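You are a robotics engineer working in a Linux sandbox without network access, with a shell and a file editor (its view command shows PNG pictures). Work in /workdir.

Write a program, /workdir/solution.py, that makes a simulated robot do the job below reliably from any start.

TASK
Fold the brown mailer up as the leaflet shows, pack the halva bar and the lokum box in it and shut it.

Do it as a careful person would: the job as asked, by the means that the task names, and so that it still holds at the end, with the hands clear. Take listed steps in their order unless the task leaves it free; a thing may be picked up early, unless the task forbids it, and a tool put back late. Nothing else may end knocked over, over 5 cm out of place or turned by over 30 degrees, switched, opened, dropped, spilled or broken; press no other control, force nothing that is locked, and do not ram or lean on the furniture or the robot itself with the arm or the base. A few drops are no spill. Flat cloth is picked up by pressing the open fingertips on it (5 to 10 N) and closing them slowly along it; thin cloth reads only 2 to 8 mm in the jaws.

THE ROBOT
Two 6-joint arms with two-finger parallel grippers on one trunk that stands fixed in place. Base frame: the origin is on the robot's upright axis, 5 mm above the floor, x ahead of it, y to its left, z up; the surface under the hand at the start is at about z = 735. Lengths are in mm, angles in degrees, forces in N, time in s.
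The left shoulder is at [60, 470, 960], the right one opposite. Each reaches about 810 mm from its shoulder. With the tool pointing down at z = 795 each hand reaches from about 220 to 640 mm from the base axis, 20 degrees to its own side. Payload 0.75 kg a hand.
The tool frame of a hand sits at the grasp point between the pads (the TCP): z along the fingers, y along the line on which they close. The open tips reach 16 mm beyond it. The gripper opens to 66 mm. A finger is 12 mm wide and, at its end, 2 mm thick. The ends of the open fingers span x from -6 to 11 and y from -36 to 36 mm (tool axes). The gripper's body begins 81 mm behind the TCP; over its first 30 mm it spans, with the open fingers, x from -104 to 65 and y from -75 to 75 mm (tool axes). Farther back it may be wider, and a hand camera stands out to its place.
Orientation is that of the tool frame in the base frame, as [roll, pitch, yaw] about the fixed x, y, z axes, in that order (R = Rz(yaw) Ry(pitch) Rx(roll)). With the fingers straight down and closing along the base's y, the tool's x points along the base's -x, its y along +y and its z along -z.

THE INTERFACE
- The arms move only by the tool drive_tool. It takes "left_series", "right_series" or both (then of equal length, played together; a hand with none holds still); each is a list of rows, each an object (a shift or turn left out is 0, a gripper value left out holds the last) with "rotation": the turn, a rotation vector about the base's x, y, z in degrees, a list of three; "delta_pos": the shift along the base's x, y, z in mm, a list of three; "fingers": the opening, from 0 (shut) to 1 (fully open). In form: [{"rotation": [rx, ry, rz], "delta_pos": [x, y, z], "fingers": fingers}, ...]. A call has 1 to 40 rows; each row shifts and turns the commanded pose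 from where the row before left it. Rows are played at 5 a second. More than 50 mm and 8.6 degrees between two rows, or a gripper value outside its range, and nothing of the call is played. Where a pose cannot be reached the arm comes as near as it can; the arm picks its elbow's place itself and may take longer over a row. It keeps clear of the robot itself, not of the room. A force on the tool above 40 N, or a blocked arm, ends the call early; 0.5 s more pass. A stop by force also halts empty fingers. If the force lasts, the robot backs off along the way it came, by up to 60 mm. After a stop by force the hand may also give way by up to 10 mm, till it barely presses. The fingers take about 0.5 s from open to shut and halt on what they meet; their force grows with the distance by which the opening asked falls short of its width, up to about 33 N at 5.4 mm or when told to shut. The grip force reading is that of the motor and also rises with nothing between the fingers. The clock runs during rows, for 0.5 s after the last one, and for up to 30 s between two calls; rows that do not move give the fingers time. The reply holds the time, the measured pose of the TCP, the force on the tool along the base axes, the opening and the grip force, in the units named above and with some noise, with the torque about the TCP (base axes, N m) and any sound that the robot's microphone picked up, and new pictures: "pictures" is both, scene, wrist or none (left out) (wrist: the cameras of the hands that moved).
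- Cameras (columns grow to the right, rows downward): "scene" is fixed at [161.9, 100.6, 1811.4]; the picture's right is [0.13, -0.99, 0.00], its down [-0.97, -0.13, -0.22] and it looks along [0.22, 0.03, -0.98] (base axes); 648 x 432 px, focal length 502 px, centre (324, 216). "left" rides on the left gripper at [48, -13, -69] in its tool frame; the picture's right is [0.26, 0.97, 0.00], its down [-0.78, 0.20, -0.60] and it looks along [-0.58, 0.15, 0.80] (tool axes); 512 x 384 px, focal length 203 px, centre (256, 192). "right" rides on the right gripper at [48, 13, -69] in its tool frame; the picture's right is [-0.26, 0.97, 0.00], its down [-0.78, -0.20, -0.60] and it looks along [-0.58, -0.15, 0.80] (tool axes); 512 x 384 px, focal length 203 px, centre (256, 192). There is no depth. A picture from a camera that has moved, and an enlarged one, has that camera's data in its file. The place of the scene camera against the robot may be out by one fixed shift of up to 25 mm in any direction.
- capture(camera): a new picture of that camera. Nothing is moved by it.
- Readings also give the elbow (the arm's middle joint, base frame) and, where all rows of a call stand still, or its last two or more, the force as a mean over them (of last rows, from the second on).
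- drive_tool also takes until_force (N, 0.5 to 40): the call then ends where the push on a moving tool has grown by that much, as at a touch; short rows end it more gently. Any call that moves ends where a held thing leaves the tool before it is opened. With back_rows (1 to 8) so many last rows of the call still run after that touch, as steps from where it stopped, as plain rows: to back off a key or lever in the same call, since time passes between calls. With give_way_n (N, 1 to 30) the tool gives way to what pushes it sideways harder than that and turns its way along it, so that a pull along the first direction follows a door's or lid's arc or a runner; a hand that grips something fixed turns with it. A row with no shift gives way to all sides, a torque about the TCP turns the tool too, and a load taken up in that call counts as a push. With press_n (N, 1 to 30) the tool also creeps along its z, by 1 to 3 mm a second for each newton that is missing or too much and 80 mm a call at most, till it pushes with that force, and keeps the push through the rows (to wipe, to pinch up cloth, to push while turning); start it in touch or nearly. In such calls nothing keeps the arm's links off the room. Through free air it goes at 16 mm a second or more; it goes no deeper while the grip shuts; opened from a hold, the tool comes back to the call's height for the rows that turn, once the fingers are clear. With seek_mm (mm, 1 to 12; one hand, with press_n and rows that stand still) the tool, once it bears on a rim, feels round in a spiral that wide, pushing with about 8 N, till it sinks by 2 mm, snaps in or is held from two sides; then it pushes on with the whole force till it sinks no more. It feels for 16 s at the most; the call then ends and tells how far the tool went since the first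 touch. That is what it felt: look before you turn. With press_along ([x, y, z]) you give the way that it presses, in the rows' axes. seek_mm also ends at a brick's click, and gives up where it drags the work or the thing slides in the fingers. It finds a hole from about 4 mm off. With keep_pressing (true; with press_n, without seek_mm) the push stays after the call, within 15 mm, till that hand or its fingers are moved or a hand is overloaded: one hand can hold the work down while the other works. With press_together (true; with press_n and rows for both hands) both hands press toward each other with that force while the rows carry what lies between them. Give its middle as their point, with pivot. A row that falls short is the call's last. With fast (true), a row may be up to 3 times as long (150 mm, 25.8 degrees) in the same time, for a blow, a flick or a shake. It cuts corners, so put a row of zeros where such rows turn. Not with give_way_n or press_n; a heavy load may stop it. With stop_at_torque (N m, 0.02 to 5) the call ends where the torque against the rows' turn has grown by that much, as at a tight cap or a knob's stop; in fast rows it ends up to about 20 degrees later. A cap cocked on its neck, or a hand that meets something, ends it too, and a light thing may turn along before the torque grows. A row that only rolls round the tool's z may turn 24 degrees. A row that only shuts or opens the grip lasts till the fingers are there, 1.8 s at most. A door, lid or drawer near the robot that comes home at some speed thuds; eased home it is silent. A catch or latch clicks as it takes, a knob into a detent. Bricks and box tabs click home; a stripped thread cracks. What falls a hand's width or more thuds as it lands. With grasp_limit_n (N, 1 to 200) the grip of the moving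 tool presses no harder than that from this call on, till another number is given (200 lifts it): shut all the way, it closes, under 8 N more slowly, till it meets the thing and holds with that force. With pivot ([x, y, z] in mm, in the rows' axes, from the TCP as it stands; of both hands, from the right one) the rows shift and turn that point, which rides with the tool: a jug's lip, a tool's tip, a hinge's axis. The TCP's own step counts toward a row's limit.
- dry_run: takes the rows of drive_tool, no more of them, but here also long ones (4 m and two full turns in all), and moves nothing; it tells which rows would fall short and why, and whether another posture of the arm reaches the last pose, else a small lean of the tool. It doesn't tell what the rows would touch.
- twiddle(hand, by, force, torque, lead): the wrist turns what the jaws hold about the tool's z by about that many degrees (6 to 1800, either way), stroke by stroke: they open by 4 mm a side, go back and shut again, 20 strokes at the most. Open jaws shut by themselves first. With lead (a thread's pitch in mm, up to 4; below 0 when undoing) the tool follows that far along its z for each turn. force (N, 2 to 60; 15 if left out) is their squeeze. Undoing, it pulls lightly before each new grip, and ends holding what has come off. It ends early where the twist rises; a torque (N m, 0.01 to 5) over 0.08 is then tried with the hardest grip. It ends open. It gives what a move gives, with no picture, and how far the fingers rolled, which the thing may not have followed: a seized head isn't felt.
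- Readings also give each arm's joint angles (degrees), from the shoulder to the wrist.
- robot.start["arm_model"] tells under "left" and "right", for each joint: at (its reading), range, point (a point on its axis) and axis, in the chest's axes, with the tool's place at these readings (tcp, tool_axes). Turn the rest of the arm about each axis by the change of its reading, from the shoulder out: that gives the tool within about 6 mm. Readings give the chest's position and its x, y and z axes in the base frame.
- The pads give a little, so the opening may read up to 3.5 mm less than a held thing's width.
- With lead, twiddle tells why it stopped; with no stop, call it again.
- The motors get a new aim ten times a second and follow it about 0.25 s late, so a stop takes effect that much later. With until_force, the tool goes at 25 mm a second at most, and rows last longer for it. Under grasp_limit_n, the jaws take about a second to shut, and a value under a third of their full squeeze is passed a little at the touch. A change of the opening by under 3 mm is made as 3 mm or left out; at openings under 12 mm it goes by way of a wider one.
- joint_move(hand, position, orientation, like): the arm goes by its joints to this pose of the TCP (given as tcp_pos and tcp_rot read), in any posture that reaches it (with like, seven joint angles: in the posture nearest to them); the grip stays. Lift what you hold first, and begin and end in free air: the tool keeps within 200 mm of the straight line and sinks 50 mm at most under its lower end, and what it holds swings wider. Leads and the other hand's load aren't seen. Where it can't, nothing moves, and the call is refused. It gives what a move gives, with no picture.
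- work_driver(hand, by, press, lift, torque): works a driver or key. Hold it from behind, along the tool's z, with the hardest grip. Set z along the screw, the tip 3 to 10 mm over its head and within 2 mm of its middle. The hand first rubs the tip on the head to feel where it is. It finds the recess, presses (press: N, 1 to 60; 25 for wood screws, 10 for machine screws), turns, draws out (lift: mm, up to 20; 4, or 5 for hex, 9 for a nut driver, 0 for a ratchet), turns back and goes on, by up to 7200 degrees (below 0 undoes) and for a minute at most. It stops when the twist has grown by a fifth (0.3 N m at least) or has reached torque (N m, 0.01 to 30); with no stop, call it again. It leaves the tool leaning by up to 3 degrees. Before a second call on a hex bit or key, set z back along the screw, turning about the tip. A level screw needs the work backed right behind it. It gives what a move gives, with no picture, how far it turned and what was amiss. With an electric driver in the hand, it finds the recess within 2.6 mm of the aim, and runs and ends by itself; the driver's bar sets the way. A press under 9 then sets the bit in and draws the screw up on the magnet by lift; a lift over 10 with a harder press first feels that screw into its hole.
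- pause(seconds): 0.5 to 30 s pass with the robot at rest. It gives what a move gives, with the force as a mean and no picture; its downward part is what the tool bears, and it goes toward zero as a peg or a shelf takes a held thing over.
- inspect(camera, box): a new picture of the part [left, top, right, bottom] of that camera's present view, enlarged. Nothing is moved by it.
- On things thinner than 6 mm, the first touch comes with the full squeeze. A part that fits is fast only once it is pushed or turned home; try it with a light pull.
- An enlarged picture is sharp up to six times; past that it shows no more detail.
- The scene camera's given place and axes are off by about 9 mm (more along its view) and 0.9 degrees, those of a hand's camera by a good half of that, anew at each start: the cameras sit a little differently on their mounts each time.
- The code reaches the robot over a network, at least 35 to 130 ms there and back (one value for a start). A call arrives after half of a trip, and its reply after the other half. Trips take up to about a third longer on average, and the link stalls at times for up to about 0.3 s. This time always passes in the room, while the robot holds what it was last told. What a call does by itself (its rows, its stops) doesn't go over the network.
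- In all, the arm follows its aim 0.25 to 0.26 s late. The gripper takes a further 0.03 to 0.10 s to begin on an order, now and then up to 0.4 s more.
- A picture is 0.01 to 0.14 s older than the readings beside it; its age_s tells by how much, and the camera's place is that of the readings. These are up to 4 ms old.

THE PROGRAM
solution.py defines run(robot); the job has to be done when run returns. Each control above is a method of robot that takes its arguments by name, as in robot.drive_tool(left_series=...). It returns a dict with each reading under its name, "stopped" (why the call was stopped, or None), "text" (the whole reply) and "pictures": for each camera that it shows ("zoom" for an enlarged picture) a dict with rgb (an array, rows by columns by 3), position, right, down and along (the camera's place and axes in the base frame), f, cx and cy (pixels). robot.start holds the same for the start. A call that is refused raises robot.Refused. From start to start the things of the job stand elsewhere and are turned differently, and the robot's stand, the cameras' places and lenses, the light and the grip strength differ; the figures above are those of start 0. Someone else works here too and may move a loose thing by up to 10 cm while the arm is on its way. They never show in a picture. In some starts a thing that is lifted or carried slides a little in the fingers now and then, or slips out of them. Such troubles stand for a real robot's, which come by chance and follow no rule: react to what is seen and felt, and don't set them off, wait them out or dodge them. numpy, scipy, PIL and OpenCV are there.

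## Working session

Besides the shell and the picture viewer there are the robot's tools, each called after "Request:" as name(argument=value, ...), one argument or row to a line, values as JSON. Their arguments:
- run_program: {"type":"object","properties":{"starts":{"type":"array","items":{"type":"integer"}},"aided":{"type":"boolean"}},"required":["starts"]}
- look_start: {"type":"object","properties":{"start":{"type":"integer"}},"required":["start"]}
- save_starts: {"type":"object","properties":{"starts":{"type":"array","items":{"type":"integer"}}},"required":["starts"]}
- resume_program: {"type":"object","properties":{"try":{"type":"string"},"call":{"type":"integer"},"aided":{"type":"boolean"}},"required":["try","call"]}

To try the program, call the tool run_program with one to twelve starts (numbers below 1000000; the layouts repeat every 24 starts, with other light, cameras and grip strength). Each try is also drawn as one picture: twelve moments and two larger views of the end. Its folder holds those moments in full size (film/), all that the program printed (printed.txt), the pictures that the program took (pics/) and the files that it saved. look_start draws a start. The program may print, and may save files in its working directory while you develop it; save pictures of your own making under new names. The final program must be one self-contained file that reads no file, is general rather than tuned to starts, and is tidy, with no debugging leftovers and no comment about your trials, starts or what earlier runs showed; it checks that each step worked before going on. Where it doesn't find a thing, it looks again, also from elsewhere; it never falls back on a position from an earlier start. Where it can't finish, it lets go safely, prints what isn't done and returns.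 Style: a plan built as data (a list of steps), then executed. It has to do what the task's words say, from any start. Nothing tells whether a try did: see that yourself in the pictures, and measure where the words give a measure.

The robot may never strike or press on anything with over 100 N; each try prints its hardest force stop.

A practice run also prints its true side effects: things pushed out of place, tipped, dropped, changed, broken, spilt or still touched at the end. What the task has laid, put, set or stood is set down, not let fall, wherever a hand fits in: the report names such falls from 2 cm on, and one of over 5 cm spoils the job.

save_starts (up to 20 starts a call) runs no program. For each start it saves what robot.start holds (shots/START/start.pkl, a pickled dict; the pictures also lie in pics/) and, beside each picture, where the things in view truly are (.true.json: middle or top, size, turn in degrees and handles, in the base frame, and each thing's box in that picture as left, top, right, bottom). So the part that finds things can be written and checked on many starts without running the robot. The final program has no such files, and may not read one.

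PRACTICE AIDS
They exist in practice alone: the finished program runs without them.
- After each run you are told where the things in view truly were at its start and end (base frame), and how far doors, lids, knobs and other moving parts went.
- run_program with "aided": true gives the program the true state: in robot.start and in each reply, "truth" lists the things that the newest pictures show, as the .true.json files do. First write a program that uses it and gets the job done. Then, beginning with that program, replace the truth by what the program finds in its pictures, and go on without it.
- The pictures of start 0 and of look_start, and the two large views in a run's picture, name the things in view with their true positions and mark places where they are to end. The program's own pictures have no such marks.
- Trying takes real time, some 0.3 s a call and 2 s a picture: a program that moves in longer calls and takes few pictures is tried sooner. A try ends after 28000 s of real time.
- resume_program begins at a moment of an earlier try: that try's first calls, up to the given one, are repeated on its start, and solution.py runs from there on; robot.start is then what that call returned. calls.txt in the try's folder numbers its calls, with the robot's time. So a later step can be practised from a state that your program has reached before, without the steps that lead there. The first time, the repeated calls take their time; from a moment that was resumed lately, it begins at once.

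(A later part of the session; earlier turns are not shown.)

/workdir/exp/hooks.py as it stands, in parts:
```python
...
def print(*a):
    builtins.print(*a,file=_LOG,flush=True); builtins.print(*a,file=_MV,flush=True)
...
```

```bash
cd /workdir && cat src/job.py src/plan.py exp/hooks.py exp/x.py tools/build.py tools/last.sh tools/geo.py
```

```text
# ---------------------------------------------------------------- the job

ROUGH_TABLE = 737.0
TABLE, TOP = -CARD / 2, CARD / 2


def own(side, point, lean=0.0, toward=0.0, camera=180.0, gap=0.0):
    """A pose written for the right hand, mirrored for the left one."""
    s = SIDE[side]
    return hand_pose(np.multiply(point, [1, s, 1]), lean, s * toward, s * camera, gap)


def sliding_paths(stages):
    """Fingertip paths on two small panels that take the blank through as many of these stages as can be."""
    spots = [(s * x, y, TOP) for s in (-1, 1) for x, y in ((120, -88), (135, 0), (195, 0), (120, 88), (112, 190))]
    tracks = [np.array([stage.to_base(spot) for stage in stages]) for spot in spots]

    def poses(side, track):
        ways = np.gradient(track, axis=0)
        ways /= np.linalg.norm(ways, axis=1, keepdims=True) + 0.2
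        return [hand_pose(point, 15, -100 * SIDE[side], force=3.6 * way - 8 * UP) for point, way in zip(track, ways)]

    room = {side: [np.minimum([570 - stretch(side, pose) for pose in poses(side, track)], track[:, 0] - 240)
                   for track in tracks] for side in SIDE}
    choices = []
    for i, left in enumerate(tracks):
        for j, right in enumerate(tracks):
            margin = np.minimum.accumulate(np.min([room['left'][i], room['right'][j], (left - right)[:, 1] - 170], 0))
            count = int((margin > 0).sum())
            choices.append((count, margin[count - 1], i, j))
    count, _, i, j = max(choices)
    if count < 2:
        raise Trouble('the blank is out of reach')
    return {'left': poses('left', tracks[i][:count]), 'right': poses('right', tracks[j][:count])}


class Job:
    def __init__(self, robot):
        self.robot = robot
        self.arms = Arms(robot)
        self.eyes = Eyes(robot, self.arms)
        self.mailer = None

    def rest(self, *sides):
        self.arms.move({side: own(side, (330, -300, 900), 10, -90, 240, OPEN) for side in sides or SIDE}, step=45)

    def calibrate(self):
        """Look at the flat blank from several sides to learn where the hands and the cameras truly are."""
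        arms, eyes = self.arms, self.eyes
        self.rest()
        arms.measure_lag()
        print(np.degrees(arms.lag['left']) * 10, np.degrees(arms.lag['right']) * 10)
        views = [eyes.take('scene', np.array([360, 0, ROUGH_TABLE]), 300)]
        for side in SIDE:
            for post in (((330, -150, 880), 0, 0, 250), ((290, -60, 840), 40, -80, 180),
                         ((300, -20, 860), 0, 0, 160), ((360, -60, 860), 25, 170, 215),
                         ((420, -120, 870), 0, 0, 330), ((380, -130, 840), 25, -45, 290)):
                arms.move({side: [own(side, *post, OPEN)] * 3}, step=45)
                views.append(eyes.take(side))
            self.rest(side)
        for name in ('scene', *SIDE):
            same = [view for view in views if view.name == name]
            eyes.white[name] = table_white(same, ROUGH_TABLE)
            for view in same:
                view.balance(eyes.white[name])
        self.mailer, match = find_blank(views[0], ROUGH_TABLE)
        misfit = eyes.calibrate(views, self.mailer)
        print(match, misfit * 10, self.mailer.place)

    def look(self):
        view = self.eyes.take('scene', np.array([350, 0, self.mailer.place[2]]), 290)
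        self.mailer, match = find_blank(view, self.mailer.place[2])
        for reach in (8, 4):
            points, found, normals = blank_edges(view, self.mailer, reach)

            def misfit(x):
                self.mailer.place[[0, 1, 3]] = x
                return ((view.project(self.mailer.to_base(points)) - found) * normals).sum(1)
            misfit(least_squares(misfit, self.mailer.place[[0, 1, 3]], loss='cauchy').x)

    def slide_blank(self, x, y, yaw):
        """Slide and turn the flat blank under one fingertip of each hand."""
        for _ in range(7):
            self.look()
            print(self.mailer.place)
            place = self.mailer.place
            way = np.array([x - place[0], y - place[1], 0, wrap(yaw - place[3])])
            if abs(way[3]) < 5 and np.linalg.norm(way[:2]) < 12:
                return
            paths = sliding_paths([Mailer(place + k * way) for k in np.linspace(0, 1, 11)])
            self.arms.settle({side: [shifted(path[0], 50 * UP), shifted(path[0], 5 * UP)]
                              for side, path in paths.items()}, within=4)
            self.arms.move({side: [shifted(path[0]), shifted(path[0], force=-8 * UP), *path,
                                   shifted(path[-1], force=-8 * UP), shifted(path[-1]), shifted(path[-1], 40 * UP)]
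                            for side, path in paths.items()}, step=12, start='onward')
            self.rest()
        raise Trouble('the blank does not slide into place')


PLAN = [
    ('find the mailer', Job.calibrate),
    ('turn the blank', Job.slide_blank, 330, 100, -180),
]


def run(robot):
    job = Job(robot)
    for name, step, *arguments in PLAN:
        step(job, *arguments)

import pickle,builtins,traceback,time,base64,zlib
_LOG=open('out.txt','w'); _MV=open('moves.txt','w')
def print(*a):
    builtins.print(*a,file=_LOG,flush=True); builtins.print(*a,file=_MV,flush=True)
np.set_printoptions(suppress=True,precision=1,linewidth=200)
A=lambda *v: np.array(v,float)
def short(n): return ''.join(w[0].upper() if w in SIDE else w[0] if (w in('front','back') and 'ear' in n) else w[:2].capitalize() if ' ' in n else w for w in n.split())
def true_name(n):
    n=n.replace('brown mailer ','')
    for a,b in ((' wall top',' top'),(' wall',''),('lid wing','wing'),('tuck flap','flap')): n=n.replace(a,b)
    return n
class Proxy:
    def __init__(s,robot,n=0):
        s._r=robot; s.n=n; s.start=robot.start; s.Refused=robot.Refused; s.angles={}; s.place=None; s.tilt=0; s.things={}; s.pics=[]; s.log=[]; s.note(robot.start)
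    def note(s,r):
        for t in r.get('truth',[]) if r.get('pictures') else []:
            s.things[t['name']]=t
            if 'now' in t: s.angles[true_name(t['name'])]=t['now']
            if t['name']=='brown mailer': s.place=np.r_[t['centre'],t['yaw']]; s.tilt=t['tilt']
    def __getattr__(s,name):
        f=getattr(s._r,name)
        def call(**kw):
            s.n+=1; r=f(**kw); s.note(r)
            if name=='drive_tool':
                s.log.append((s.n,kw,{k:v for k,v in r.items() if k not in('pictures','truth')}))
                ex=[l[:230] for l in r['text'].split('\n') if not l.startswith(('time_s','left_','right_','chest','stops so far','left joints','right joints'))]
                if ex: builtins.print('   !',s.n,ex,file=_MV,flush=True)
                ex=[l for l in ex if not any(k in l for k in('pressed','keeps pressing','pushes with'))]
                if ex: builtins.print('   !',s.n,ex,file=_LOG,flush=True)
            return r
        return call
    def tell(s,tag=''):
        if s.place is not None: print(s.n,'  TRUE',tag,s.place,f'tilt{s.tilt}' if s.tilt else '',' '.join(f'{short(k)}={s.angles[k]:.0f}' for k in PANELS if abs(s.angles.get(k,0))>.4))
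_move=Arms.move
def move(s,paths,*a,**kw):
    try: _move(s,paths,*a,**kw)
    finally: builtins.print(s.robot.n,'P' if 'press_n' in kw else ' ',*[f"{h[0]} {JOB.mailer.from_base(s.tip(h)) if JOB.mailer else s.tip(h)} e{(s.tip(h)-s.aim[h][:3])@_R()} F{s.force(h)@_R()} w{s.reading[h+'_width']}" for h in paths],file=_MV,flush=True)
def _R(): return rz(np.radians(JOB.mailer.place[3])) if JOB.mailer else np.eye(3)
Arms.move=move
def snap(tag='',cam='scene',at=(0,0,30),radius=200):
    v=JOB.eyes.take(cam,JOB.mailer.to_base(at),radius) if cam=='scene' else JOB.eyes.take(cam)
    JOB.robot.tell(tag)
def here(h,tag=''):
    a=JOB.arms; w=a.where(h,a.aim[h][7]); print('    ',tag,h[0],JOB.mailer.from_base(w[:3]),'e',(w-a.aim[h])[:3]@_R(),(w-a.aim[h])[3:5]@_R()[:2,:2],'F',a.force(h)@_R(),'w',w[6])
def use_truth():
    JOB.mailer.place[[0,1,3]]=JOB.robot.place[[0,1,3]]+JOB.off[[0,1,3]]; JOB.mailer.angles=dict(JOB.robot.angles)
def state(job):
    return dict(arms={k:v for k,v in vars(job.arms).items() if k not in('robot','reading')},error=job.eyes.error,white=job.eyes.white,mailer=job.mailer and (job.mailer.place,job.mailer.angles),
        extra={k:v for k,v in vars(job).items() if k not in('robot','arms','eyes','mailer')},n=job.robot.n,angles=job.robot.angles)
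def run(robot):
    global JOB
    st=pickle.loads(zlib.decompress(base64.b64decode(STATE))) if STATE else None
    robot=Proxy(robot,st['n'] if st else 0); JOB=job=Job(robot); states={}
    if st:
        vars(job.arms).update(st['arms']); job.eyes.error=st['error']; job.eyes.white=st['white']; job.mailer=Mailer(*st['mailer']); vars(job).update(st['extra'])
        robot.angles={**st['angles'],**robot.angles}
    for k,(name,step,*args) in list(enumerate(PLAN))[FIRST:LAST]:
        print(f'== {k} {name} (call {robot.n}, {job.arms.reading.get("time_s")} s)')
        try: step(job,*args)
        except Exception as e:
            print('FAILED',repr(e) if isinstance(e,Trouble) else traceback.format_exc()[-900:])
            if job.mailer: snap('fail')
            break
        states[k+1]=pickle.dumps(state(job)); pickle.dump(states,open('states.pkl','wb'))
    pickle.dump(robot.log,open('log.pkl','wb'))
    print('end',robot.n,job.arms.reading.get('time_s'))
def pinch_lift(job,h,S,L,lean=55,grip=10,press=18):
    arms=job.arms
    arms.settle({h:[S.pose(A(L+5,50),6,OPEN,1),S.pose(A(L+5,TABLE+5),6,OPEN,1)]})
    arms.move({h:[S.pose(A(L+5,TABLE),6,OPEN,1,(0,-2)),S.pose(A(L,TABLE),6,OPEN,1,(-2,-2))]},start='onward'); here(h,'edge')
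    arms.move({h:[S.pose(A(L,TABLE),2,OPEN,1,(0,-press))]},start='onward'); here(h,'down')
    gap=arms.clamp(h,grip,45); here(h,'shut'); snap('shut',h)
    at=S.of(arms.where(h,-S.camera)[:3]); print('inner',at)
    arms.aim[h]=S.pose(at,2,gap,-1,(0,-press))
    arms.move({h:[S.pose(at+A(0,2*np.sin(np.radians(-l))),l,gap+l*l*at[0]/5000,-1,(0,-press)) for l in np.linspace(0,-lean,6)]},start='onward'); here(h,'up'); snap('up',h)
    arms.move({h:shifted(arms.aim[h],force=-12*UP)},start='onward')
    arms.clamped.clear()
    arms.move({h:[S.pose(at+A(0,2),-lean,OPEN,-1,(0,-6)),S.pose(at+A(0,2),-lean,OPEN,-1),S.pose(at+A(-5,30),-lean,OPEN,-1),S.pose(at+A(0,70),-20,OPEN,-1)]},start='onward'); snap('free',h)
def lift(job):
    job.look(); job.off=job.mailer.place-job.robot.place; job.off[3]=wrap(job.off[3]); print(job.off)
    pinch_lift(job,'left',Section(job.mailer,'front',1,0),51)
def face_grip(job,h,S,a,r):
    arms=job.arms
    arms.settle({h:[S.pose(A(70,90),90-a,30),S.pose(polar(80,a),90-a,30),S.pose(polar(r,a),90-a,30)]})
    gap=arms.clamp(h,33); here(h,'grip'); arms.aim[h][6]=gap
def over(job):
    snap('','left'); use_truth(); h='left'; arms=job.arms; S=Section(job.mailer,'front',1,25)
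    a=max(job.mailer['front'],36); r=44
    face_grip(job,h,S,a,r)
    arms.move({h:[S.pose(polar(r,t),90-t,3,0,(0,-5)) for t in np.linspace(a,148,10)]},start='onward'); here(h); snap('turned',h)
    def P(t,l,g,f): return S.pose(polar(r,t)+polar(1.5,t-90),l,g,1,(-.25*f,-f))
    arms.move({h:S.pose(polar(r,148),-58,3,0,(-2.5,-10))},start='onward')
    arms.clamped.clear()
    arms.aim[h]=P(148,-58,3,10)
    arms.move({h:[P(150,-45,15,10),P(155,-15,30,11)]},start='onward'); here(h); snap('tip',h)
    arms.move({h:[P(t,-5,30,12) for t in (160,163)]},start='onward'); here(h); snap('pressed',h)
    arms.move({h:[P(t,l,40,f) for t,l,f in ((150,0,8),(135,0,6),(120,0,4),(105,10,2),(90,20,0),(70,20,0))]+[S.pose(A(20,90),10,40,1)]},start='onward'); here(h); snap('done',h)
def flap(job):
    use_truth(); job.rest('left'); pinch_lift(job,'right',Section(job.mailer,'flap',-1),55)
def back(job):
    snap('','right'); use_truth(); arms,m=job.arms,job.mailer; h='right'; r=25
    hold=m.pose((0,-15,TOP),14,-90,0)
    arms.settle({'left':[shifted(hold,90*UP),shifted(hold,4*UP)]}); arms.move({'left':[hold,shifted(hold,force=-22*UP)]},start='onward'); here('left')
    face_grip(job,h,Section(m,'flap',-1),36,r)
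    S=Section(m,'back',-1)
    def P(t,d,b,k=1):
        f=k*np.linalg.solve([polar(61,t+90),polar(114.5,t+d+90)],[crease(190,t)-crease(174,d),crease(174,d)]) if d<-30 else k*polar(crease(190,t)/175,t+90)
        return S.pose(polar(61,t)+polar(114.5,t+d)+polar(r,t+d+b),90-t-d-b,3,0,f)
    arms.move({h:[P(t,t/6,32) for t in (10,20,30,40,50,60)]},start='onward'); here(h); snap('raised',h)
    arms.move({h:[P(45,0,32,.5),P(27,0,32,0),P(22,-18,34,-.5),P(35,-33,36,.3)]},start='onward'); here(h); snap('lowered',h)
    for st in (((50,-45,32),(65,-52,30)),((80,-55,28),(95,-55,25)),((112,-55,20),(130,-55,15))):
        arms.move({h:[P(*x) for x in st]},start='firm',step=12); here(h); snap(str(st[-1]),h)
    here('left'); arms.move({'left':[hold,shifted(hold,10*UP),m.pose((0,-30,80),25,-90,0),m.pose((0,-120,110),20,-90,0)]},start='onward'); snap('left',h)
    arms.move({h:[P(145,-55,12),P(160,-55,10)]},start='firm',step=12); here(h); snap('end',h)
    arms.move({h:[P(145,-50,12,.8),P(130,-42,15,.5),P(110,-33,20,.2),P(90,-24,25,0)]},start='onward',step=12); here(h); snap('back',h)
    arms.release(h,30); arms.move({h:shifted(arms.aim[h],60*UP)}); job.rest(); snap('done')
PLAN+=[('lift',lift),('over',over),('flap',flap),('back',back)]
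"""build.py [first[:last]] [run folder to resume from] [extra file] ; 'final' builds the plain program"""
import sys,pickle,base64,zlib,glob,os
a=sys.argv[1:]
src=''.join(open(f'/workdir/src/{m}.py').read() for m in('kin','model','arms','see','track','job','plan') if os.path.exists(f'/workdir/src/{m}.py'))
if a[:1]!=['final']:
    rng=(a[0] if a else '0').split(':'); first=int(rng[0]); last=int(rng[1]) if len(rng)>1 else None
    st=''
    src+=open('/workdir/exp/hooks.py').read()
    for x in a[1:]:
        if x.endswith('.py'): src+=open(x).read()
        else:
            d=glob.glob(f'/workdir/runs/{x}*')[0]; S=pickle.load(open(d+'/states.pkl','rb')); b=S[max(k for k in S if k<=first)]; st=base64.b64encode(zlib.compress(b)).decode(); print('resume',os.path.basename(d),'call',pickle.loads(b)['n'])
    src+=f'\nFIRST,LAST,STATE={first},{last},{st!r}\n'
compile(src,'solution.py','exec'); open('/workdir/solution.py','w').write(src)
#!/bin/bash
# last.sh [cols] [scale] [n] : print + montage of the last run's pictures
N=$(ls /workdir/runs | tail -1 | cut -d_ -f1)
for R in /workdir/runs/${N}_*; do echo $R; cat $R/out.txt; done
python3 /workdir/tools/mont.py /workdir/view/a.png ${1:-4} ${2:-0.6} $(for R in /workdir/runs/${N}_*; do ls $R/pics/*.png | grep -v /000_ | sort -V | tail -${3:-12}; done)
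from common import *
for m in('kin','model','arms','see'): exec(open(f'/workdir/src/{m}.py').read())
from scipy.spatial import ConvexHull
A=lambda *v: np.array(v,float)
def box(x,y,z): return [(a,b,c) for a in x for b in y for c in z]
def parts(side,gap):
    P={}
    for s,n in((1,'f+'),(-1,'f-')):
        g=gap/2; P[n]=box((-2,8.5),(s*g,s*(g+3)),(16,))+box((-24,22),(s*g,s*(g+28)),(-50,))+box((-20,20),(s*g,s*(g+28)),(-81,))
    P['rail']=box((-20,20),(-75,75),(-81,-108)); P['body']=box((-32,32),(-38,38),(-100,-225))
    P['cam']=box((20,65),(13*SIDE[side]-16,13*SIDE[side]+16),(-68,-100)); P['cube']=box((-128,-78),(-23,23),(-98,-145)); P['arm']=box((-90,-30),(-12,12),(-125,-150))
    return {k:np.array(v,float) for k,v in P.items()}
def hulls(side,pose):
    t,R=tool_frame(pose); return {k:v@R.T+t for k,v in parts(side,pose[6]).items()}
GRID={}
for n,(_,_,_,o) in PANELS.items():
    o=np.array(o,np.float32); g=[(x,y,0) for x in np.arange(o[:,0].min(),o[:,0].max(),4) for y in np.arange(o[:,1].min(),o[:,1].max(),4) if cv2.pointPolygonTest(o,(float(x),float(y)),False)>=0]
    for a,b in zip(o,np.roll(o,-1,0)): g+=[(*p,0) for p in np.linspace(a,b,2+int(np.linalg.norm(b-a)/2))]
    GRID[n]=np.array(g)
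LIM=np.array([[-175,175],[-104,70],[2,178],[-175,175],[-105,126],[-175,175]])
LIKE={h:np.radians([40,20,100,0,50,30]) for h in SIDE}
def check(side,pose,m,other=None,near=5,tag=''):
    q=inverse(side,*tool_frame(pose),LIKE[side]); LIKE[side]=q; out=[]; H=hulls(side,pose); Rs,ts=m.frames()
    for k,v in H.items():
        eq=ConvexHull(v).equations
        if v[:,2].min()-m.place[2]<near+2 and k[0]!='f': out.append(f'{k}/table {v[:,2].min()-m.place[2]-1.5:.0f}')
        for n,R,t in zip(PANELS,Rs,ts):
            d=((GRID[n]@R.T+t)@eq[:,:3].T+eq[:,3]).max(1).min()-1.5
            if d<near: out.append(f'{k}/{n} {d:.0f}')
        if other is not None:
            for k2,v2 in hulls(OTHER[side],other).items():
                e2=ConvexHull(v2).equations; d=max((v2@eq[:,:3].T+eq[:,3]).min(0).max(),(v@e2[:,:3].T+e2[:,3]).min(0).max())
                if d<25: out.append(f'{k}/OTHER {k2} {d:.0f}')
    d=np.degrees(q); t,R=tool_frame(pose); bad=(d<LIM[:,0]+6)|(d>LIM[:,1]-6); bad[4]|=abs(d[4])<12
    print(tag,side[0],'q',d.round().astype(int).tolist(),'LIMIT' if bad.any() else '',f'str{stretch(side,pose):.0f} minX{min(v[:,0].min() for v in H.values()):.0f}','; '.join(out))
def run_state(run):
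    d=glob.glob(f'/workdir/runs/{run}*')[0]; S=pickle.load(open(d+'/states.pkl','rb')); return d,pickle.loads(S[max(S)])
if __name__=='__main__':
    d,st=run_state('025'); r=pickle.load(open(d+'/log.pkl','rb'))[-1][2]
    class Rb: start=r
    arms=Arms(Rb); arms.zero=st['arms']['zero']; E=Eyes.__new__(Eyes); E.arms=arms; E.error=st['error']
    v=View('scene',loadpic(d+'/pics/134_zoom.png'),r); E.given=(v.position,v.axes); E.locate(v)
    img=cv2.resize((255*(v.rgb/255.)**.6).astype(np.uint8),None,fx=3,fy=3,interpolation=cv2.INTER_CUBIC)
    for k,p in hulls('left',arms.where('left')).items(): cv2.polylines(img,[cv2.convexHull((v.project(p)*3+1).astype(np.int32))],True,(255,0,0),1)
    Image.fromarray(img[150:850,400:1300]).save('view/a.png')
```

View /workdir/start0/pics/000_scene.png

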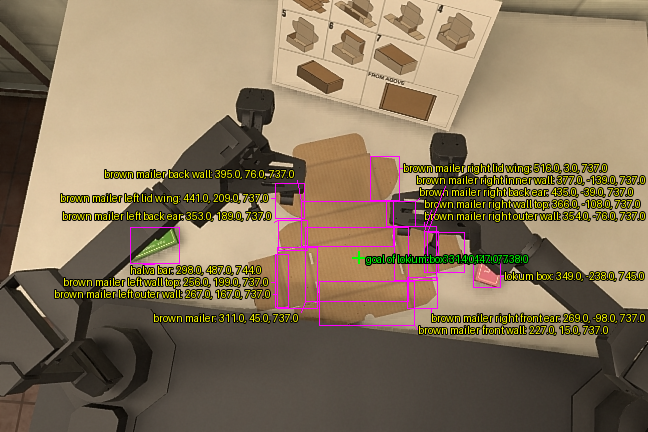

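```bash
cd /workdir && ls view runs runs/025*/ runs/025*/pics && cat runs/025*/out.txt && cat shots/0/pics/000_scene.true.json | head -c 3500
```

```text
runs:
003_start5
004_start16
005_start16
006_start16
007_start16
008_start16
009_start16
010_start16
011_start16
012_start16
013_start0
013_start16
013_start3
014_start16
015_start16
016_start16
017_start16
018_start16
019_start16
020_start16
021_start16
022_start16
023_start16
024_start16
025_start16

runs/025_start16/:
calls.txt
film
film.png
log.pkl
moves.txt
out.txt
pics
printed.txt
solution.py
states.pkl

runs/025_start16/pics:
085_left.json
085_left.png
086_scene.json
086_scene.png
087_left.json
087_left.png
093_left.json
093_left.png
096_left.json
096_left.png
098_left.json
098_left.png
101_left.json
101_left.png
109_right.json
109_right.png
112_right.json
112_right.png
115_right.json
115_right.png
116_right.json
116_right.png
127_right.json
127_right.png
129_right.json
129_right.png
131_right.json
131_right.png
134_zoom.json
134_zoom.png

view:
a.png
b.png
== 3 over (call 65, 134.7 s)
66   TRUE  [ 334.   79.  738. -180.]  front=32
     grip l [ 24.3 -93.7  26.4] e [-0.7  0.9  0.6] [ 0.  -0.2] F [ 3.7 -1.8  5.1] w 2.5
   ! 70 ['left hand out of reach, approached as far as the arm can: row 20 (row 20: joint 2 at its end (1 is at the shoulder); short by 4.0 mm and 3.0 degrees)']
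      l [ 28.2 -23.3  30.8] e [ 3.2 -1.6  7.5] [ 0.  -9.7] F [  5.  -12.7   9.5] w 2.5
71   TRUE turned [ 331.   76.  738. -179.]  front=136 LfEa=-2 RfEa=-2
      l [ 25.4 -16.5  18.9] e [ 0.4  3.3 -1.1] [-0.3 -8.9] F [-4.3  6.3  5.1] w 31.0
74   TRUE tip [ 334.   56.  738. -179.]  front=137 LfEa=-4 RfEa=-4
      l [ 24.8 -13.4  17.6] e [-0.2  4.   3.3] [-0.1 -9. ] F [ 1.6 -3.8 14.4] w 31.0
76   TRUE pressed [ 334.   54.  738. -179.]  front=140 LfEa=-7 RfEa=-7
      l [ 23.5 -75.1  91.4] e [-1.5  3.9  1.4] [-0.2 -8.7] F [ 0.1 -2.3 -4.9] w 40.2
78   TRUE done [ 334.   46.  738. -178.]  front=81 LfEa=-1 RfEa=-1
== 4 flap (call 78, 156.6 s)
     edge r [  1.1 294.3  -1.3] e [1.1 4.8 0.2] [-0.4 -0.5] F [ 6.1 10.1 12. ] w 66.0
     down r [  0.9 293.5  -1.3] e [0.9 4.  0.2] [-0.2 -0.1] F [ 6.4  8.7 23.7] w 65.2
     shut r [  0.9 288.2  -1. ] e [ 0.9 -1.3  0.5] [-0.4 -0.2] F [ 6.4  7.8 21.3] w 60.0
85   TRUE shut [ 334.   46.  738. -178.]  front=81 LfEa=-1 RfEa=-1
inner [-6.3  0.9]
     up r [ -0.1 233.4   3.7] e [-0.1  5.2  1.1] [-1.   0.1] F [ 7.2 10.4 25. ] w 51.2
87   TRUE up [ 334.   46.  738. -178.]  front=81 flap=57 LfEa=-1 RfEa=-1
90   TRUE free [ 334.   48.  738. -178.]  front=81 flap=28 LfEa=-1 RfEa=-1
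== 5 back (call 90, 183.1 s)
91   TRUE  [ 334.   48.  738. -178.]  front=81 flap=28 LfEa=-1 RfEa=-1
      l [ -2.8 -14.6   1. ] e [-2.8  0.4 -0.5] [-0.3 -0.1] F [ 2.5 -3.4 26. ] w 0.0
     grip r [  0.3 251.9  16. ] e [ 0.3 -2.8  1.3] [-0.1  0.4] F [4.7 1.6 4.4] w 2.0
      r [  0.  124.9 182.4] e [ 0.   1.5 -2.4] [-0.6  0.1] F [ 4.5 12.1 -5.4] w 1.8
100   TRUE raised [ 334.   46.  738. -179.]  front=81 back=60 lid=10 flap=31 LfEa=-1 RfEa=-1
      r [  2.1 248.1  50.3] e [ 2.1  5.  -4. ] [-0.3 -0.5] F [-1.3  9.1 -3.8] w 1.8
102   TRUE lowered [ 334.   46.  738. -179.]  front=81 back=13 lid=-2 flap=28 LfEa=-1 RfEa=-1
      r [ -7.2 217.8 109.2] e [-7.2  3.2 11.1] [1.5 1.4] F [ 4.4 24.   9.2] w 2.0
104   TRUE (65, -52, 30) [ 337.   51.  738. -177.]  front=81 back=34 lid=-2 flap=12 LfEa=-1 RfEa=-1
   ! 105 ['stopped in row 4 (right hand): the force on the tool passed its limit at 44 N (the readings are from after the stop); the commanded pose is now the measured one']
FAILED Trouble('stopped in row 4 (right hand): the force on the tool passed its limit at 44 N (the readings are from after the stop); the commanded pose is now the measured one')
106   TRUE fail [ 338.   53.  738. -177.]  front=81 back=40 lid=3 flap=7 LfEa=-1 RfEa=-1
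end 106 210.0
{"time_s": 0.0, "things": [{"name": "brown mailer", "centre": [311.0, 45.0, 737.0], "size": [196.0, 118.0, 3.0], "yaw": -70.0, "tilt": 0, "foot_top_z": [735.0, 738.0], "box": [305, 227, 408, 301]}, {"name": "halva bar", "centre": [298.0, 487.0, 744.0], "size": [110.0, 45.0, 18.0], "yaw": -60.0, "tilt": 0, "foot_top_z": [735.0, 753.0], "box": [130, 227, 179, 263]}, {"name": "brown mailer inside", "top": [314.0, 47.0, 738.0], "size": [152.0, 91.0], "yaw": -70.0}, {"name": "lokum box", "centre": [349.0, -238.0, 745.0], "size": [100.0, 48.0, 19.0], "yaw": -11.0, "tilt": 0, "foot_top_z": [735.0, 754.0], "box": [473, 260, 500, 287]}, {"name": "brown mailer right outer wall", "centre": [354.0, -76.0, 737.0], "moves": "turns", "axis": [-0.94, -0.34, 0.0], "pivot": [344.0, -47.0, 737.0], "now": -0.0, "shut_open": [90.0, 0.0], "box": [394, 226, 436, 280]}, {"name": "brown mailer right wall top", "centre": [366.0, -108.0, 737.0], "moves": "turns", "axis": [-0.94, -0.34, 0.0], "pivot": [365.0, -105.0, 737.0], "now": 0.0, "shut_open": [90.0, 0.0], "box": [424, 231, 438, 272]}, {"name": "brown mailer right back ear", "centre": [435.0, -39.0, 737.0], "handles": [[438.0, -60.0, 737.0]], "moves": "turns", "axis": [-0.94, -0.34, 0.0], "pivot": [428.0, -13.0, 737.0], "now": 0.0, "shut_open": [90.0, 0.0], "box": [386, 201, 415, 226]}, {"name": "brown mailer right front ear", "centre": [269.0, -98.0, 737.0], "handles": [[279.0, -117.0, 737.0]], "moves": "turns", "axis": [-0.94, -0.34, 0.0], "pivot": [258.0, -74.0, 737.0], "now": -0.0, "shut_open": [90.0, 0.0], "box": [407, 277, 437, 308]}, {"name": "brown mailer right inner wall", "centre": [377.0, -139.0, 737.0], "handles": [[385.0, -160.0, 737.0]], "moves": "turns", "axis": [-0.94, -0.34, 0.0], "pivot": [367.0, -111.0, 737.0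], "now": 0.0, "shut_open": [90.0, 0.0], "box": [427, 232, 464, 272]}, {"name": "brown mailer back wall", "centre": [395.0, 76.0, 737.0], "moves": "turns", "axis": [0.34, -0.94, 0.0], "pivot": [366.0, 65.0, 737.0], "now": -0.0, "shut_open": [90.0, 0.0], "box": [301, 201, 393, 246]}, {"name": "brown mailer front wall", "centre": [227.0, 15.0, 737.0], "moves": "turns", "axis": [-0.34, 0.94, 0.0], "pivot": [255.0, 25.0, 737.0], "now": 0.0, "shut_open": [90.0, 0.0], "box": [319, 281, 414, 325]}, {"name": "brown mailer right lid wing", "centre": [516.0, 3.0, 737.0], "handles": [[534.0, -13.0, 737.0]], "moves": "turns", "axis": [-0.94, -0.34, 0.0], "pivot": [505.0, 23.0, 737.0], "now": 0.0, "shut_open": [90.0, 0.0], "box": [370, 156, 399, 200]}, {"name": "brown mailer left back ear", "centre": [353.0, 189.0, 737.0], "handles": [[342.0, 207.0, 737.0]], "moves": "turns", "axis": [0.94, 0.34, 0.0], "pivot": [363.0, 165.0, 737.0], "now": 0.0, "shut_open": [90.0, 0.0], "box": [278, 220, 307, 250]}, {"name": "brown mailer left lid wing", "centre": [441.0, 209.0, 737.0], "handles": [[446.0, 233.0, 737.0]], "moves": "turns", "axis": [0.94, 0.34, 0.0], "pivot": [447.0, 187.0, 737.0], "now": 0.0, "shut_open": [90.0, 0.0], "box": [275, 183, 304, 218]}, {"name": "brown mailer left wall top", "centre": [256.0, 199.0, 737.0], "moves": "turns", "axis": [0.94, 0.34, 0.0], "pivot": [257.0, 195.0, 737.0], "now": 0.0, "shut_open": [90.0, 0.0], "box": [275, 254, 288, 307]}, {"name": "brown mailer left outer wall", "centre": [267.0, 167.0, 737.0], "moves": "turns", "axis": [0.94, 0.34, 0.0], "pivot": [277.0, 138.0, 737.0], "now": -0.0, "shut_open": [90.0, 0.0], "box": [277, 247, 317, 308]}]}
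```

```bash
cd /workdir && for r in 008 009 010 011 012 014 015 016 017 018; do d=$(ls -d runs/${r}_*|head -1); echo "--- $d"; (cat $d/out.txt 2>/dev/null || cat $d/printed.txt) | cut -c1-170 | grep -v '^ *!' | tail -14; done | head -150
```

```text
--- runs/008_start16
21 arc l [291.4 219.  736.7] e[-1.6  5.3 -7.3] F[-2.5, 1.9, -4.9] w0.0
22    SEE  ([298.0, 5.0, 738.0], -90.0, 0) 
23 arc l [293.5 217.4 746.1] e[ 0.5  4.5 -5.7] F[0.9, 1.0, -5.9] w0.0
24    SEE  ([298.0, 5.0, 738.0], -90.0, 0) 
25 arc l [295.2 215.2 758.4] e[ 2.2  4.6 -5.2] F[1.6, 1.0, -6.8] w0.0
26    SEE  ([298.0, 5.0, 738.0], -90.0, 0) 
27 arc l [293.8 211.3 768.9] e[ 0.8  4.1 -6.1] F[-0.6, 1.4, -5.4] w0.0
28    SEE  ([299.0, 5.0, 738.0], -90.0, 0) 
29 arc l [293.1 204.2 786.4] e[ 0.1  5.5 -6.6] F[-2.3, 3.1, -4.3] w0.0
30    SEE  ([299.0, 5.0, 738.0], -90.0, 0) 
31    SEE  ([299.0, 5.0, 738.0], -90.0, 0) 
32 out l [296.  229.3 808.4] e[ 3.  -0.6 -2.6] F[4.6, -4.3, -6.1] w0.0
33    SEE  ([299.0, 5.0, 738.0], -90.0, 0) 
34    SEE  ([299.0, 5.0, 738.0], -90.0, 0) 
--- runs/009_start16
59 in r [ 293.1 -237.3  733.7] e[-1.9 -4.3  2.8] F[-3.4, -2.2, 3.6] w33.0
60 in r [ 292.7 -234.2  733.8] e[-2.3 -5.2  2.9] F[-2.5, -3.2, 2.3] w33.0
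61 in r [ 293.4 -229.7  733.9] e[-1.6 -4.7  3. ] F[-3.3, -4.2, 4.3] w33.0
62 in r [ 293.5 -229.3  733.5] e[-1.5 -8.3  2.6] F[-6.1, -8.7, 8.6] w33.0
63 in r [ 294.  -229.2  733.3] e[ -1.  -12.2   2.4] F[-6.1, -15.8, 10.6] w33.0
64    SEE  ([296.0, -7.0, 738.0], -90.0, 0) 
65 arc r [ 294.1 -229.3  733.8] e[ -0.9 -12.4  -5. ] F[-1.4, -7.7, -6.9] w33.5
66    SEE  ([296.0, -7.0, 738.0], -90.0, 0) 
67 arc r [ 295. -229.  739.] e[  0.  -12.6  -5.6] F[-0.8, -8.7, -7.4] w33.8
68    SEE  ([296.0, -7.0, 738.0], -89.0, 0) RiW=2 RWt=2
69 arc r [ 297.8 -225.9  751.3] e[  2.8 -11.3  -4.9] F[2.7, -7.4, -6.7] w33.5
70    SEE  ([297.0, -6.0, 738.0], -89.0, 0) RiW=8 RWt=8
71 out r [ 293.7 -254.3  763.5] e[-1.3 -2.6 -0.6] F[3.0, 1.4, -7.0] w33.0
72    SEE  ([297.0, -6.0, 738.0], -89.0, 0) 
--- runs/010_start16
53    SEE free ([300.0, -10.0, 738.0], -89.0, 0) 
54    SEE 10s ([300.0, -10.0, 738.0], -89.0, 0) 
57 settle r [ 383.5 -148.9  736.5] e[0.5 0.9 0. ] F[-5.9, -4.8, 3.2] w0.0
58 arc r [387.6 -74.  777.3] e[4.6 4.7 2.2] F[1.7, 1.8, 3.0] w0.0
59    SEE held ([300.0, -10.0, 738.0], -89.0, 0) 
61    SEE free ([300.0, -10.0, 738.0], -89.0, 0) 
62    SEE 10s ([300.0, -10.0, 738.0], -89.0, 0) 
65 settle r [ 388.7 -147.1  738.8] e[5.7 2.8 2.3] F[2.3, 1.5, 1.9] w0.0
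66 arc r [386.2 -65.5 760. ] e[ 3.2 -2.3 -1.4] F[-3.9, -3.9, 5.9] w0.0
67    SEE held ([300.0, -10.0, 738.0], -89.0, 0) 
69    SEE free ([300.0, -10.0, 738.0], -89.0, 0) 
70    SEE 10s ([300.0, -10.0, 738.0], -89.0, 0) 
71    SEE 40s ([300.0, -10.0, 738.0], -89.0, 0) 
72    SEE 70s ([300.0, -10.0, 738.0], -89.0, 0) 
--- runs/011_start16
36 arc r [ 387.2 -120.8  742.8] e[ 4.2 26.4  1.9] F[-5.9, -7.2, 2.4] w26.2
37    SEE  ([306.0, -8.0, 738.0], -88.0, 0) RbE=44
38 arc r [ 386.8 -108.2  743.6] e[ 3.8 38.1 -1.2] F[-6.2, -7.3, 2.2] w26.0
39    SEE  ([306.0, -8.0, 738.0], -88.0, 0) RbE=56
40 arc r [ 389.6 -101.2  740.9] e[ 6.6 43.6 -9.2] F[-7.0, -13.4, 3.7] w27.0
41    SEE  ([306.0, -8.0, 738.0], -88.0, 0) RbE=69
42 arc r [390.6 -96.5 742.5] e[  7.6  46.3 -12.7] F[-9.2, -16.5, 4.6] w27.5
43    SEE  ([306.0, -8.0, 738.0], -88.0, 0) RbE=96
44 arc r [393.  -95.8 742.3] e[ 10.   44.4 -17.7] F[-9.2, -17.3, 2.9] w27.8
45    SEE  ([308.0, -8.0, 738.0], -87.0, 0) RbE=97
46 arc r [395.9 -95.  742.4] e[ 12.9  42.1 -22.2] F[-8.6, -18.6, 1.5] w28.0
47    SEE  ([309.0, -9.0, 738.0], -86.0, 0) RbE=97
48 out r [386.6 -97.9 753.5] e[0. 0. 0.] F[0.7, 1.2, 0.5] w26.2
49    SEE  ([308.0, -8.0, 738.0], -87.0, 0) RbE=90
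--- runs/012_start16
15 arc r [396.9 -68.8 777.9] e[2.9 5.2 1.8] F[1.3, 0.7, 3.9] w0.0
16    SEE held ([309.0, -8.0, 738.0], -87.0, 0) RbE=121
18    SEE free ([309.0, -8.0, 738.0], -87.0, 0) RbE=71
19    SEE 10s ([309.0, -8.0, 738.0], -87.0, 0) RbE=71
20 arc r [397.8 -62.8 764.4] e[ 3.8 -0.5 -1.9] F[-4.7, -4.8, 4.9] w0.0
21    SEE held ([309.0, -9.0, 738.0], -87.0, 0) RbE=136
23    SEE free ([309.0, -9.0, 738.0], -87.0, 0) RbE=76
24    SEE 10s ([309.0, -9.0, 738.0], -87.0, 0) RbE=76
25 arc r [392.6 -45.3 758.6] e[-1.4  9.4  5.5] F[-3.5, 0.2, 7.1] w0.0
26    SEE held ([309.0, -9.0, 738.0], -87.0, 0) RbE=150
28    SEE free ([309.0, -10.0, 738.0], -87.0, 0) RbE=40
29    SEE 10s ([309.0, -10.0, 738.0], -87.0, 0) RbE=39
30    SEE 40s ([309.0, -10.0, 738.0], -87.0, 0) RbE=39
31    SEE 70s ([309.0, -10.0, 738.0], -87.0, 0) RbE=39
--- runs/014_start16
== 0 find the mailer (call 1, 0.0 s)
0.8636578321456909 [4.1 5.7 2.8 3.8 1.8 5.  5.2 3.4 3.6 2.7 3.2 3.  5.3] [289.6  -2.9 740.  -89.6]
== 1 turn the blank (call 29, 42.5 s)
FAILED Trouble('the blank does not slide into place')
70   TRUE fail [ 319.   50.  738. -170.]  
end 70 109.6
--- runs/015_start16
31   TRUE  [ 319.   50.  738. -170.]  
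[ 315.2   49.9  740.  -169.5]
(0, 0, 3) [-0.  -0.3  2.9] [-4.4  5.9  3.7] [0.08, 0.05, 0.09]
(0, 0, 0) [ 0.3 -0.3  0. ] [-4.   6.1  4.4] [0.05, 0.06, 0.14]
(0, 0, -3) [ 0.3 -0.2 -0. ] [-6.1  6.9 11.3] [0.09, 0.11, 0.17]
(0, 0, -3) [ 0.4 -0.2 -0. ] [-5.   7.3 10.1] [0.08, 0.05, 0.11]
(0, 0, -3) [ 0.4 -0.3 -0. ] [-5.8  6.8 10.9] [0.1, 0.06, 0.11]
(0, 0, -6) [ 0.5 -0.2 -0.1] [-9.   9.9 20.3] [0.18, 0.19, 0.13]
(0, 0, -8) [ 0.5 -0.2 -0.1] [-10.3  10.6  23.9] [0.22, 0.19, 0.13]
(0, 0, -8) [ 0.5 -0.2 -0.1] [-9.1 10.7 22.9] [0.24, 0.17, 0.12]
(6, 0, -8) [ 0.7 -0.1 -0. ] [-15.8  15.3  29.1] [0.05, -0.05, 0.18]
FAILED Trouble('the left arm stopped: stopped in row 1 (left hand): the force on the tool passed its limit at 40 N (the readings are from after the stop); the commanded p
45   TRUE fail [ 319.   50.  738. -170.]  
end 45 123.2
--- runs/016_start16
[ 315.2   49.9  740.  -169.5]
38   TRUE down [ 322.   58.  738. -170.]  
[ -29.3 -145.4    1. ] [-4.   3.3  2.8]
40   TRUE in [ 326.   54.  738. -171.]  
[ -38.2 -119.2    2.5] [-7.7 21.7 10.6]
42   TRUE up [ 327.   54.  738. -172.]  front=1
[ -27.6 -105.7   16.5] [-2.7  1.2 -5.7]
49   TRUE down [ 327.   55.  738. -172.]  front=1
[ -30.2 -145.5    0.6] [-4.9  7.7 16.5]
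51   TRUE in [ 330.   50.  738. -174.]  
[ -45.4 -113.6    0.9] [-4.4 19.5 17.3]
53   TRUE up [ 330.   49.  738. -174.]  front=8
[ -39.6 -113.5   10. ] [  5.9   8.  -10.2]
end 54 142.0
--- runs/017_start16
(6, 0, -16) [-0.7  1.3 -0.2] [-13.5  -1.1  29.1] [ 0.1  0.9  0.1  0.1 -3.1 -0.1] [-0.4  7.5 -1.3 -0.1 -3.   0. ]
(-6, 0, -16) [-3.8  0.9  0.2] [8.8 0.9 9.2] [ 0.   1.3  1.9  0.2  1.1 -0.1] [ 0.3  5.3  5.6  0.2  1.8 -0. ]
(0, 0, -16) [-3.8  1.4  0. ] [-4.   0.1 22.9] [ 0.   1.1  1.   0.5 -1.5 -0.2] [ 0.   7.4  2.   0.1 -1.   0. ]
(0, 0, 0) [-3.9  1.4  0.2] [-9.7 -0.7 10.9] [ 0.1 -0.2  0.4  0.2 -1.4  0.1] [-0.3  1.8 -2.6 -0.1 -2.1  0. ]
      r [-29.4  48.6   2. ] e [ 0.6 -1.4  0.5] [0.5 0.1] F [-2.4 -3.8 19.9] w 0.0
      l [ -30.9 -126.1   -1.3] e [-0.9  0.9 -0.3] [ 0.  -0.1] F [ 0.  -1.6  2.8] w 40.0
      l [ -33.5 -118.    -1.2] e [-3.5  2.  -0.2] [ 1.  -0.9] F [  5.3 -19.1  15.9] w 41.8
56   TRUE edge [ 319.   49.  738. -170.]  
      l [ -34.8 -115.4    0.2] e [-4.8  3.6 -9.4] [ 1.2 -0.8] F [ 0.7 -9.5 -5.3] w 41.0
58   TRUE up [ 320.   47.  738. -170.]  front=1
      l [ -33.6 -112.2   25.6] e [ -3.6 -14.  -20.1] [-0.5  1.6] F [ -0.2 -13.1  -7.3] w 41.5
60   TRUE up [ 320.   46.  743. -170.] tilt5 front=11 back=5 LOu=1 ROu=1
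      r [-29.1  52.2   2.4] e [0.9 2.2 0.9] [ 0.2 -0.7] F [-2.5 -1.  24.6] w 0.0
end 60 148.3
--- runs/018_start16
== 2 lift (call 30, 109.8 s)
[-3.8 -0.1  2.   0.5]
     edge r [ -1.9 293.4  -1.3] e [-1.9  3.9  0.2] [ 0. -0.] F [5.7 9.2 9.4] w 66.0
     down r [ -2.1 293.4  -1.5] e [-2.1  3.9 -0. ] [-0.3  0.3] F [ 8.5  7.7 25.6] w 66.0
     shut r [ -2.1 289.   -1.5] e [-2.1 -0.5  0. ] [-0.2  0.4] F [ 9.4  8.2 24.9] w 61.0
38   TRUE shut [ 319.   50.  738. -170.]  
inner [-6.5  1.1]
FAILED Trouble('stopped in row 9 (right hand): the force on the tool passed its limit at 40 N (the readings are from after the stop); the commanded pose is now the measur
40   TRUE fail [ 307.   65.  738. -165.]  
end 40 125.9
```

```bash
cd /workdir && cat exp/x_front.py; for r in 019 020 021; do d=$(ls -d runs/${r}_*|head -1); echo "--- $d"; cat $d/out.txt | cut -c1-150 | tail -22; done
```

```text
def pinch_lift(job,h,S,L,lean=55,grip=12,press=20):
    arms=job.arms
    arms.settle({h:[S.pose(A(L+5,50),6,OPEN,1),S.pose(A(L+5,TABLE+5),6,OPEN,1)]})
    arms.move({h:[S.pose(A(L+5,TABLE),6,OPEN,1,(0,-2)),S.pose(A(L,TABLE),6,OPEN,1,(-2,-2))]},start='onward'); here(h,'edge')
    arms.move({h:[S.pose(A(L,TABLE),2,OPEN,1,(0,-press))]},start='onward'); here(h,'down')
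    gap=arms.clamp(h,grip,45); here(h,'shut'); snap('shut',h)
    at=S.of(arms.where(h,-S.camera)[:3]); print('inner',at)
    arms.aim[h]=S.pose(at,2,gap,-1,(0,-press))
    arms.move({h:[S.pose(at+A(0,2*np.sin(np.radians(-l))),l,gap+l*l*at[0]/5000,-1,(0,-press)) for l in np.linspace(0,-lean,6)]},start='onward'); here(h,'up'); snap('up',h)
    arms.move({h:shifted(arms.aim[h],force=-12*UP)},start='onward')
    arms.clamped.clear()
    arms.move({h:[S.pose(at+A(0,2),-lean,OPEN,-1,(0,-6)),S.pose(at+A(0,2),-lean,OPEN,-1),S.pose(at+A(-5,30),-lean,OPEN,-1),S.pose(at+A(0,70),-20,OPEN,-1)]},start='onward'); snap('free',h)
def lift(job):
    job.look(); job.off=job.mailer.place-job.robot.place; job.off[3]=wrap(job.off[3]); print(job.off)
    pinch_lift(job,'left',Section(job.mailer,'front',1,0),51)
def over(job):
    snap('','left'); use_truth(); h='left'; arms=job.arms; S=Section(job.mailer,'front',1,25)
    a=max(job.mailer['front'],36)
    arms.settle({h:[S.pose(A(70,80),90-a,30),S.pose(polar(75,a),90-a,30),S.pose(polar(42,a),90-a,30)]})
    gap=arms.clamp(h,25); here(h,'grip'); arms.aim[h][6]=gap
    arms.move({h:[S.pose(polar(42,t),90-t,gap,0,(0,-6)) for t in np.linspace(a,138,10)]},start='onward'); here(h); snap('turned',h)
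    arms.clamped.clear()
    def P(t,l,g,f): return S.pose(polar(42,t)+polar(1.5,t-90),l,g,1,(0,-f))
    arms.aim[h]=P(138,-48,gap,6)
    arms.move({h:[P(138,-35,20,10),P(140,-15,40,12)]},start='onward'); here(h); snap('tip',h)
    arms.move({h:[P(t,-5,40,12) for t in (150,160)]},start='onward'); here(h); snap('pressed',h)
    arms.move({h:[P(t,l,40,f) for t,l,f in ((150,0,10),(135,0,8),(120,0,6),(105,10,3),(90,20,0),(70,20,0))]+[S.pose(A(20,90),10,40,1)]},start='onward'); here(h); snap('done',h)
PLAN+=[('lift',lift),('over',over)]
--- runs/019_start16
== 2 lift (call 30, 109.8 s)
[-3.8 -0.1  2.   0.5]
     edge r [ -0.  288.9  -1.3] e [-0.  -0.6  0.2] [0.2 0.3] F [3.6 7.1 7.3] w 66.0
     down r [ -0.3 288.7  -1.5] e [-0.3 -0.8 -0. ] [-0.2  0.3] F [ 7.9  5.7 22.7] w 66.0
     shut r [ -0.2 288.5  -1.5] e [-0.2 -1.  -0. ] [-0.3  0.3] F [ 5.6  5.7 22. ] w 65.5
inner [-11.5   1.1]
     up r [ -1.2 222.8   1.8] e [-1.2 -0.2 -0.3] [-0.4  0.9] F [ 8.   8.5 23.9] w 63.8
39   TRUE up [ 319.   50.  738. -170.]  flap=26
     up r [ -3.8 219.5   2.9] e [-3.8 -3.6 -0.7] [-0.9  3.5] F [12.7 14.3 32.7] w 58.5
41   TRUE up [ 318.   53.  738. -169.]  flap=64
45   TRUE free [ 307.   59.  738. -168.]  flap=31
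== 3 lift2 (call 46, 135.5 s)
     edge l [  34.2 -123.6   -1.8] e [-0.8 -3.6 -0.3] [0.2 0.1] F [  3.4 -20.1  19.9] w 66.0
     down l [  34.3 -121.3   -1.9] e [-0.7 -1.3 -0.4] [ 0.2 -0.2] F [  4.3 -14.3  26.5] w 65.0
     shut l [  34.  -117.7   -2. ] e [-1.   2.3 -0.5] [ 0.2 -0.4] F [  4.1 -14.5  23.7] w 61.2
inner [-2.4  0.6]
     up l [ 34.4 -56.3   1.7] e [-0.6  0.3  0.1] [-0.3 -1.1] F [  4.9 -14.6  26.9] w 60.5
55   TRUE up [ 307.   58.  738. -168.]  front=22 flap=31
     up l [ 33.5 -54.2   2.4] e [-1.5  2.3 -0.1] [ 0.  -2.6] F [  4.  -16.9  29.4] w 49.2
57   TRUE up [ 308.   55.  738. -168.]  front=6 flap=31
61   TRUE free [ 309.   53.  738. -168.]  front=6 flap=31
end 61 158.5
--- runs/020_start16
== 2 sysid (call 30, 109.8 s)
end 164 233.3
--- runs/021_start16
== 0 find the mailer (call 1, 0.0 s)
[2.4 6.8 2.3 3.  2.3 1.2] [3.2 6.3 1.8 1.9 2.4 2.1]
0.8634172677993774 [4.1 4.2 3.  3.8 2.6 4.8 5.  4.7 2.9 2.6 1.9 3.1 5.6] [290.   -2.8 739.6 -89.7]
== 1 turn the blank (call 33, 50.7 s)
[289.6  -2.8 739.6 -89.7]
[ 296.8   62.9  739.6 -115. ]
[ 339.7   72.2  739.6 -142.8]
[ 356.9   90.1  739.6 -153.3]
[ 348.7   96.3  739.6 -162.1]
FAILED Trouble('the blank does not slide into place')
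69   TRUE fail [ 349.  101.  738. -168.]  
end 69 122.7
```

```bash
cd /workdir && grep -h '^ *!' runs/*/moves.txt | sed -E 's/[0-9]+(\.[0-9]+)?/N/g' | sort | uniq -c | sort -rn | head -12 | cut -c1-330; python3 - <<'E'
import json,glob
for k in range(24):
    T={}
    for f in glob.glob(f'/workdir/shots/{k}/pics/*.true.json'):
        for t in json.load(open(f))['things']: T[t['name']]=t
    g=lambda n:(T[n]['centre'][:2],T[n]['yaw']) if n in T else None
    print(k,g('brown mailer'),g('halva bar'),g('lokum box'),[(n,t.get('centre')) for n,t in T.items() if 'mailer' not in n and 'halva' not in n and 'lokum' not in n])
E
```

```text
      2    ! N ['stopped in row N (right hand): the force on the tool passed its limit at N N (the readings are from after the stop); the commanded pose is now the measured one']
      1    ! N ['stopped in row N (left hand): the force on the tool passed its limit at N N (the readings are from after the stop); the commanded pose is now the measured one']
      1    ! N ['left hand out of reach, approached as far as the arm can: row N (row N: joint N at its end (N is at the shoulder); short by N mm and N degrees)']
      1    ! N ["right hand out of reach, approached as far as the arm can: row N (row N: the arm would meet the robot's body; short by N mm and N degrees)"]
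0 ([311.0, 45.0], -70.0) ([298.0, 487.0], -60.0) ([349.0, -238.0], -11.0) []
1 ([358.0, -83.0], -125.0) ([407.0, 285.0], 101.0) ([347.0, -527.0], -129.0) []
2 ([323.0, -53.0], -84.0) ([522.0, 353.0], 127.0) ([292.0, -372.0], 141.0) []
3 ([310.0, 43.0], -81.0) ([455.0, 352.0], 133.0) ([572.0, -127.0], 166.0) []
4 ([285.0, 64.0], -66.0) ([450.0, 333.0], -173.0) ([468.0, -207.0], 153.0) []
5 ([339.0, -117.0], -117.0) ([584.0, 223.0], -60.0) ([501.0, -375.0], 172.0) []
6 ([345.0, -1.0], -113.0) ([502.0, 328.0], 56.0) ([325.0, -337.0], 85.0) []
7 ([323.0, 25.0], -66.0) ([430.0, 289.0], 66.0) ([589.0, -190.0], -105.0) []
8 ([344.0, 45.0], -102.0) ([400.0, 346.0], 107.0) ([578.0, -242.0], 160.0) []
9 ([308.0, -51.0], -52.0) ([256.0, 249.0], 15.0) ([442.0, -298.0], 47.0) []
10 ([340.0, 82.0], -35.0) ([287.0, 400.0], 12.0) ([521.0, -186.0], 170.0) []
11 ([306.0, -120.0], -116.0) ([265.0, 288.0], 59.0) ([306.0, -413.0], -10.0) []
12 ([337.0, -137.0], -96.0) ([476.0, 238.0], 90.0) ([354.0, -462.0], 130.0) []
13 ([305.0, -168.0], -103.0) ([376.0, 143.0], -14.0) ([426.0, -535.0], 8.0) []
14 ([301.0, -107.0], -124.0) ([475.0, 153.0], 151.0) ([282.0, -451.0], -21.0) []
15 ([338.0, -48.0], -58.0) ([470.0, 269.0], -81.0) ([457.0, -362.0], -35.0) []
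16 ([293.0, -2.0], -90.0) ([266.0, 358.0], -101.0) ([466.0, -291.0], -17.0) []
17 ([323.0, 16.0], -105.0) ([497.0, 271.0], 141.0) ([364.0, -399.0], 40.0) []
18 ([304.0, -37.0], -132.0) ([499.0, 308.0], 27.0) ([299.0, -291.0], 172.0) []
19 ([362.0, 21.0], -130.0) ([399.0, 430.0], 72.0) ([414.0, -365.0], -177.0) []
20 ([313.0, 22.0], -127.0) ([425.0, 334.0], -53.0) ([284.0, -313.0], -42.0) []
21 ([377.0, 78.0], -120.0) ([450.0, 408.0], -70.0) ([309.0, -241.0], 91.0) []
22 ([330.0, -123.0], -112.0) ([325.0, 365.0], 23.0) ([337.0, -503.0], -94.0) []
23 ([367.0, -173.0], -121.0) ([356.0, 205.0], -138.0) ([384.0, -544.0], 95.0) []
```

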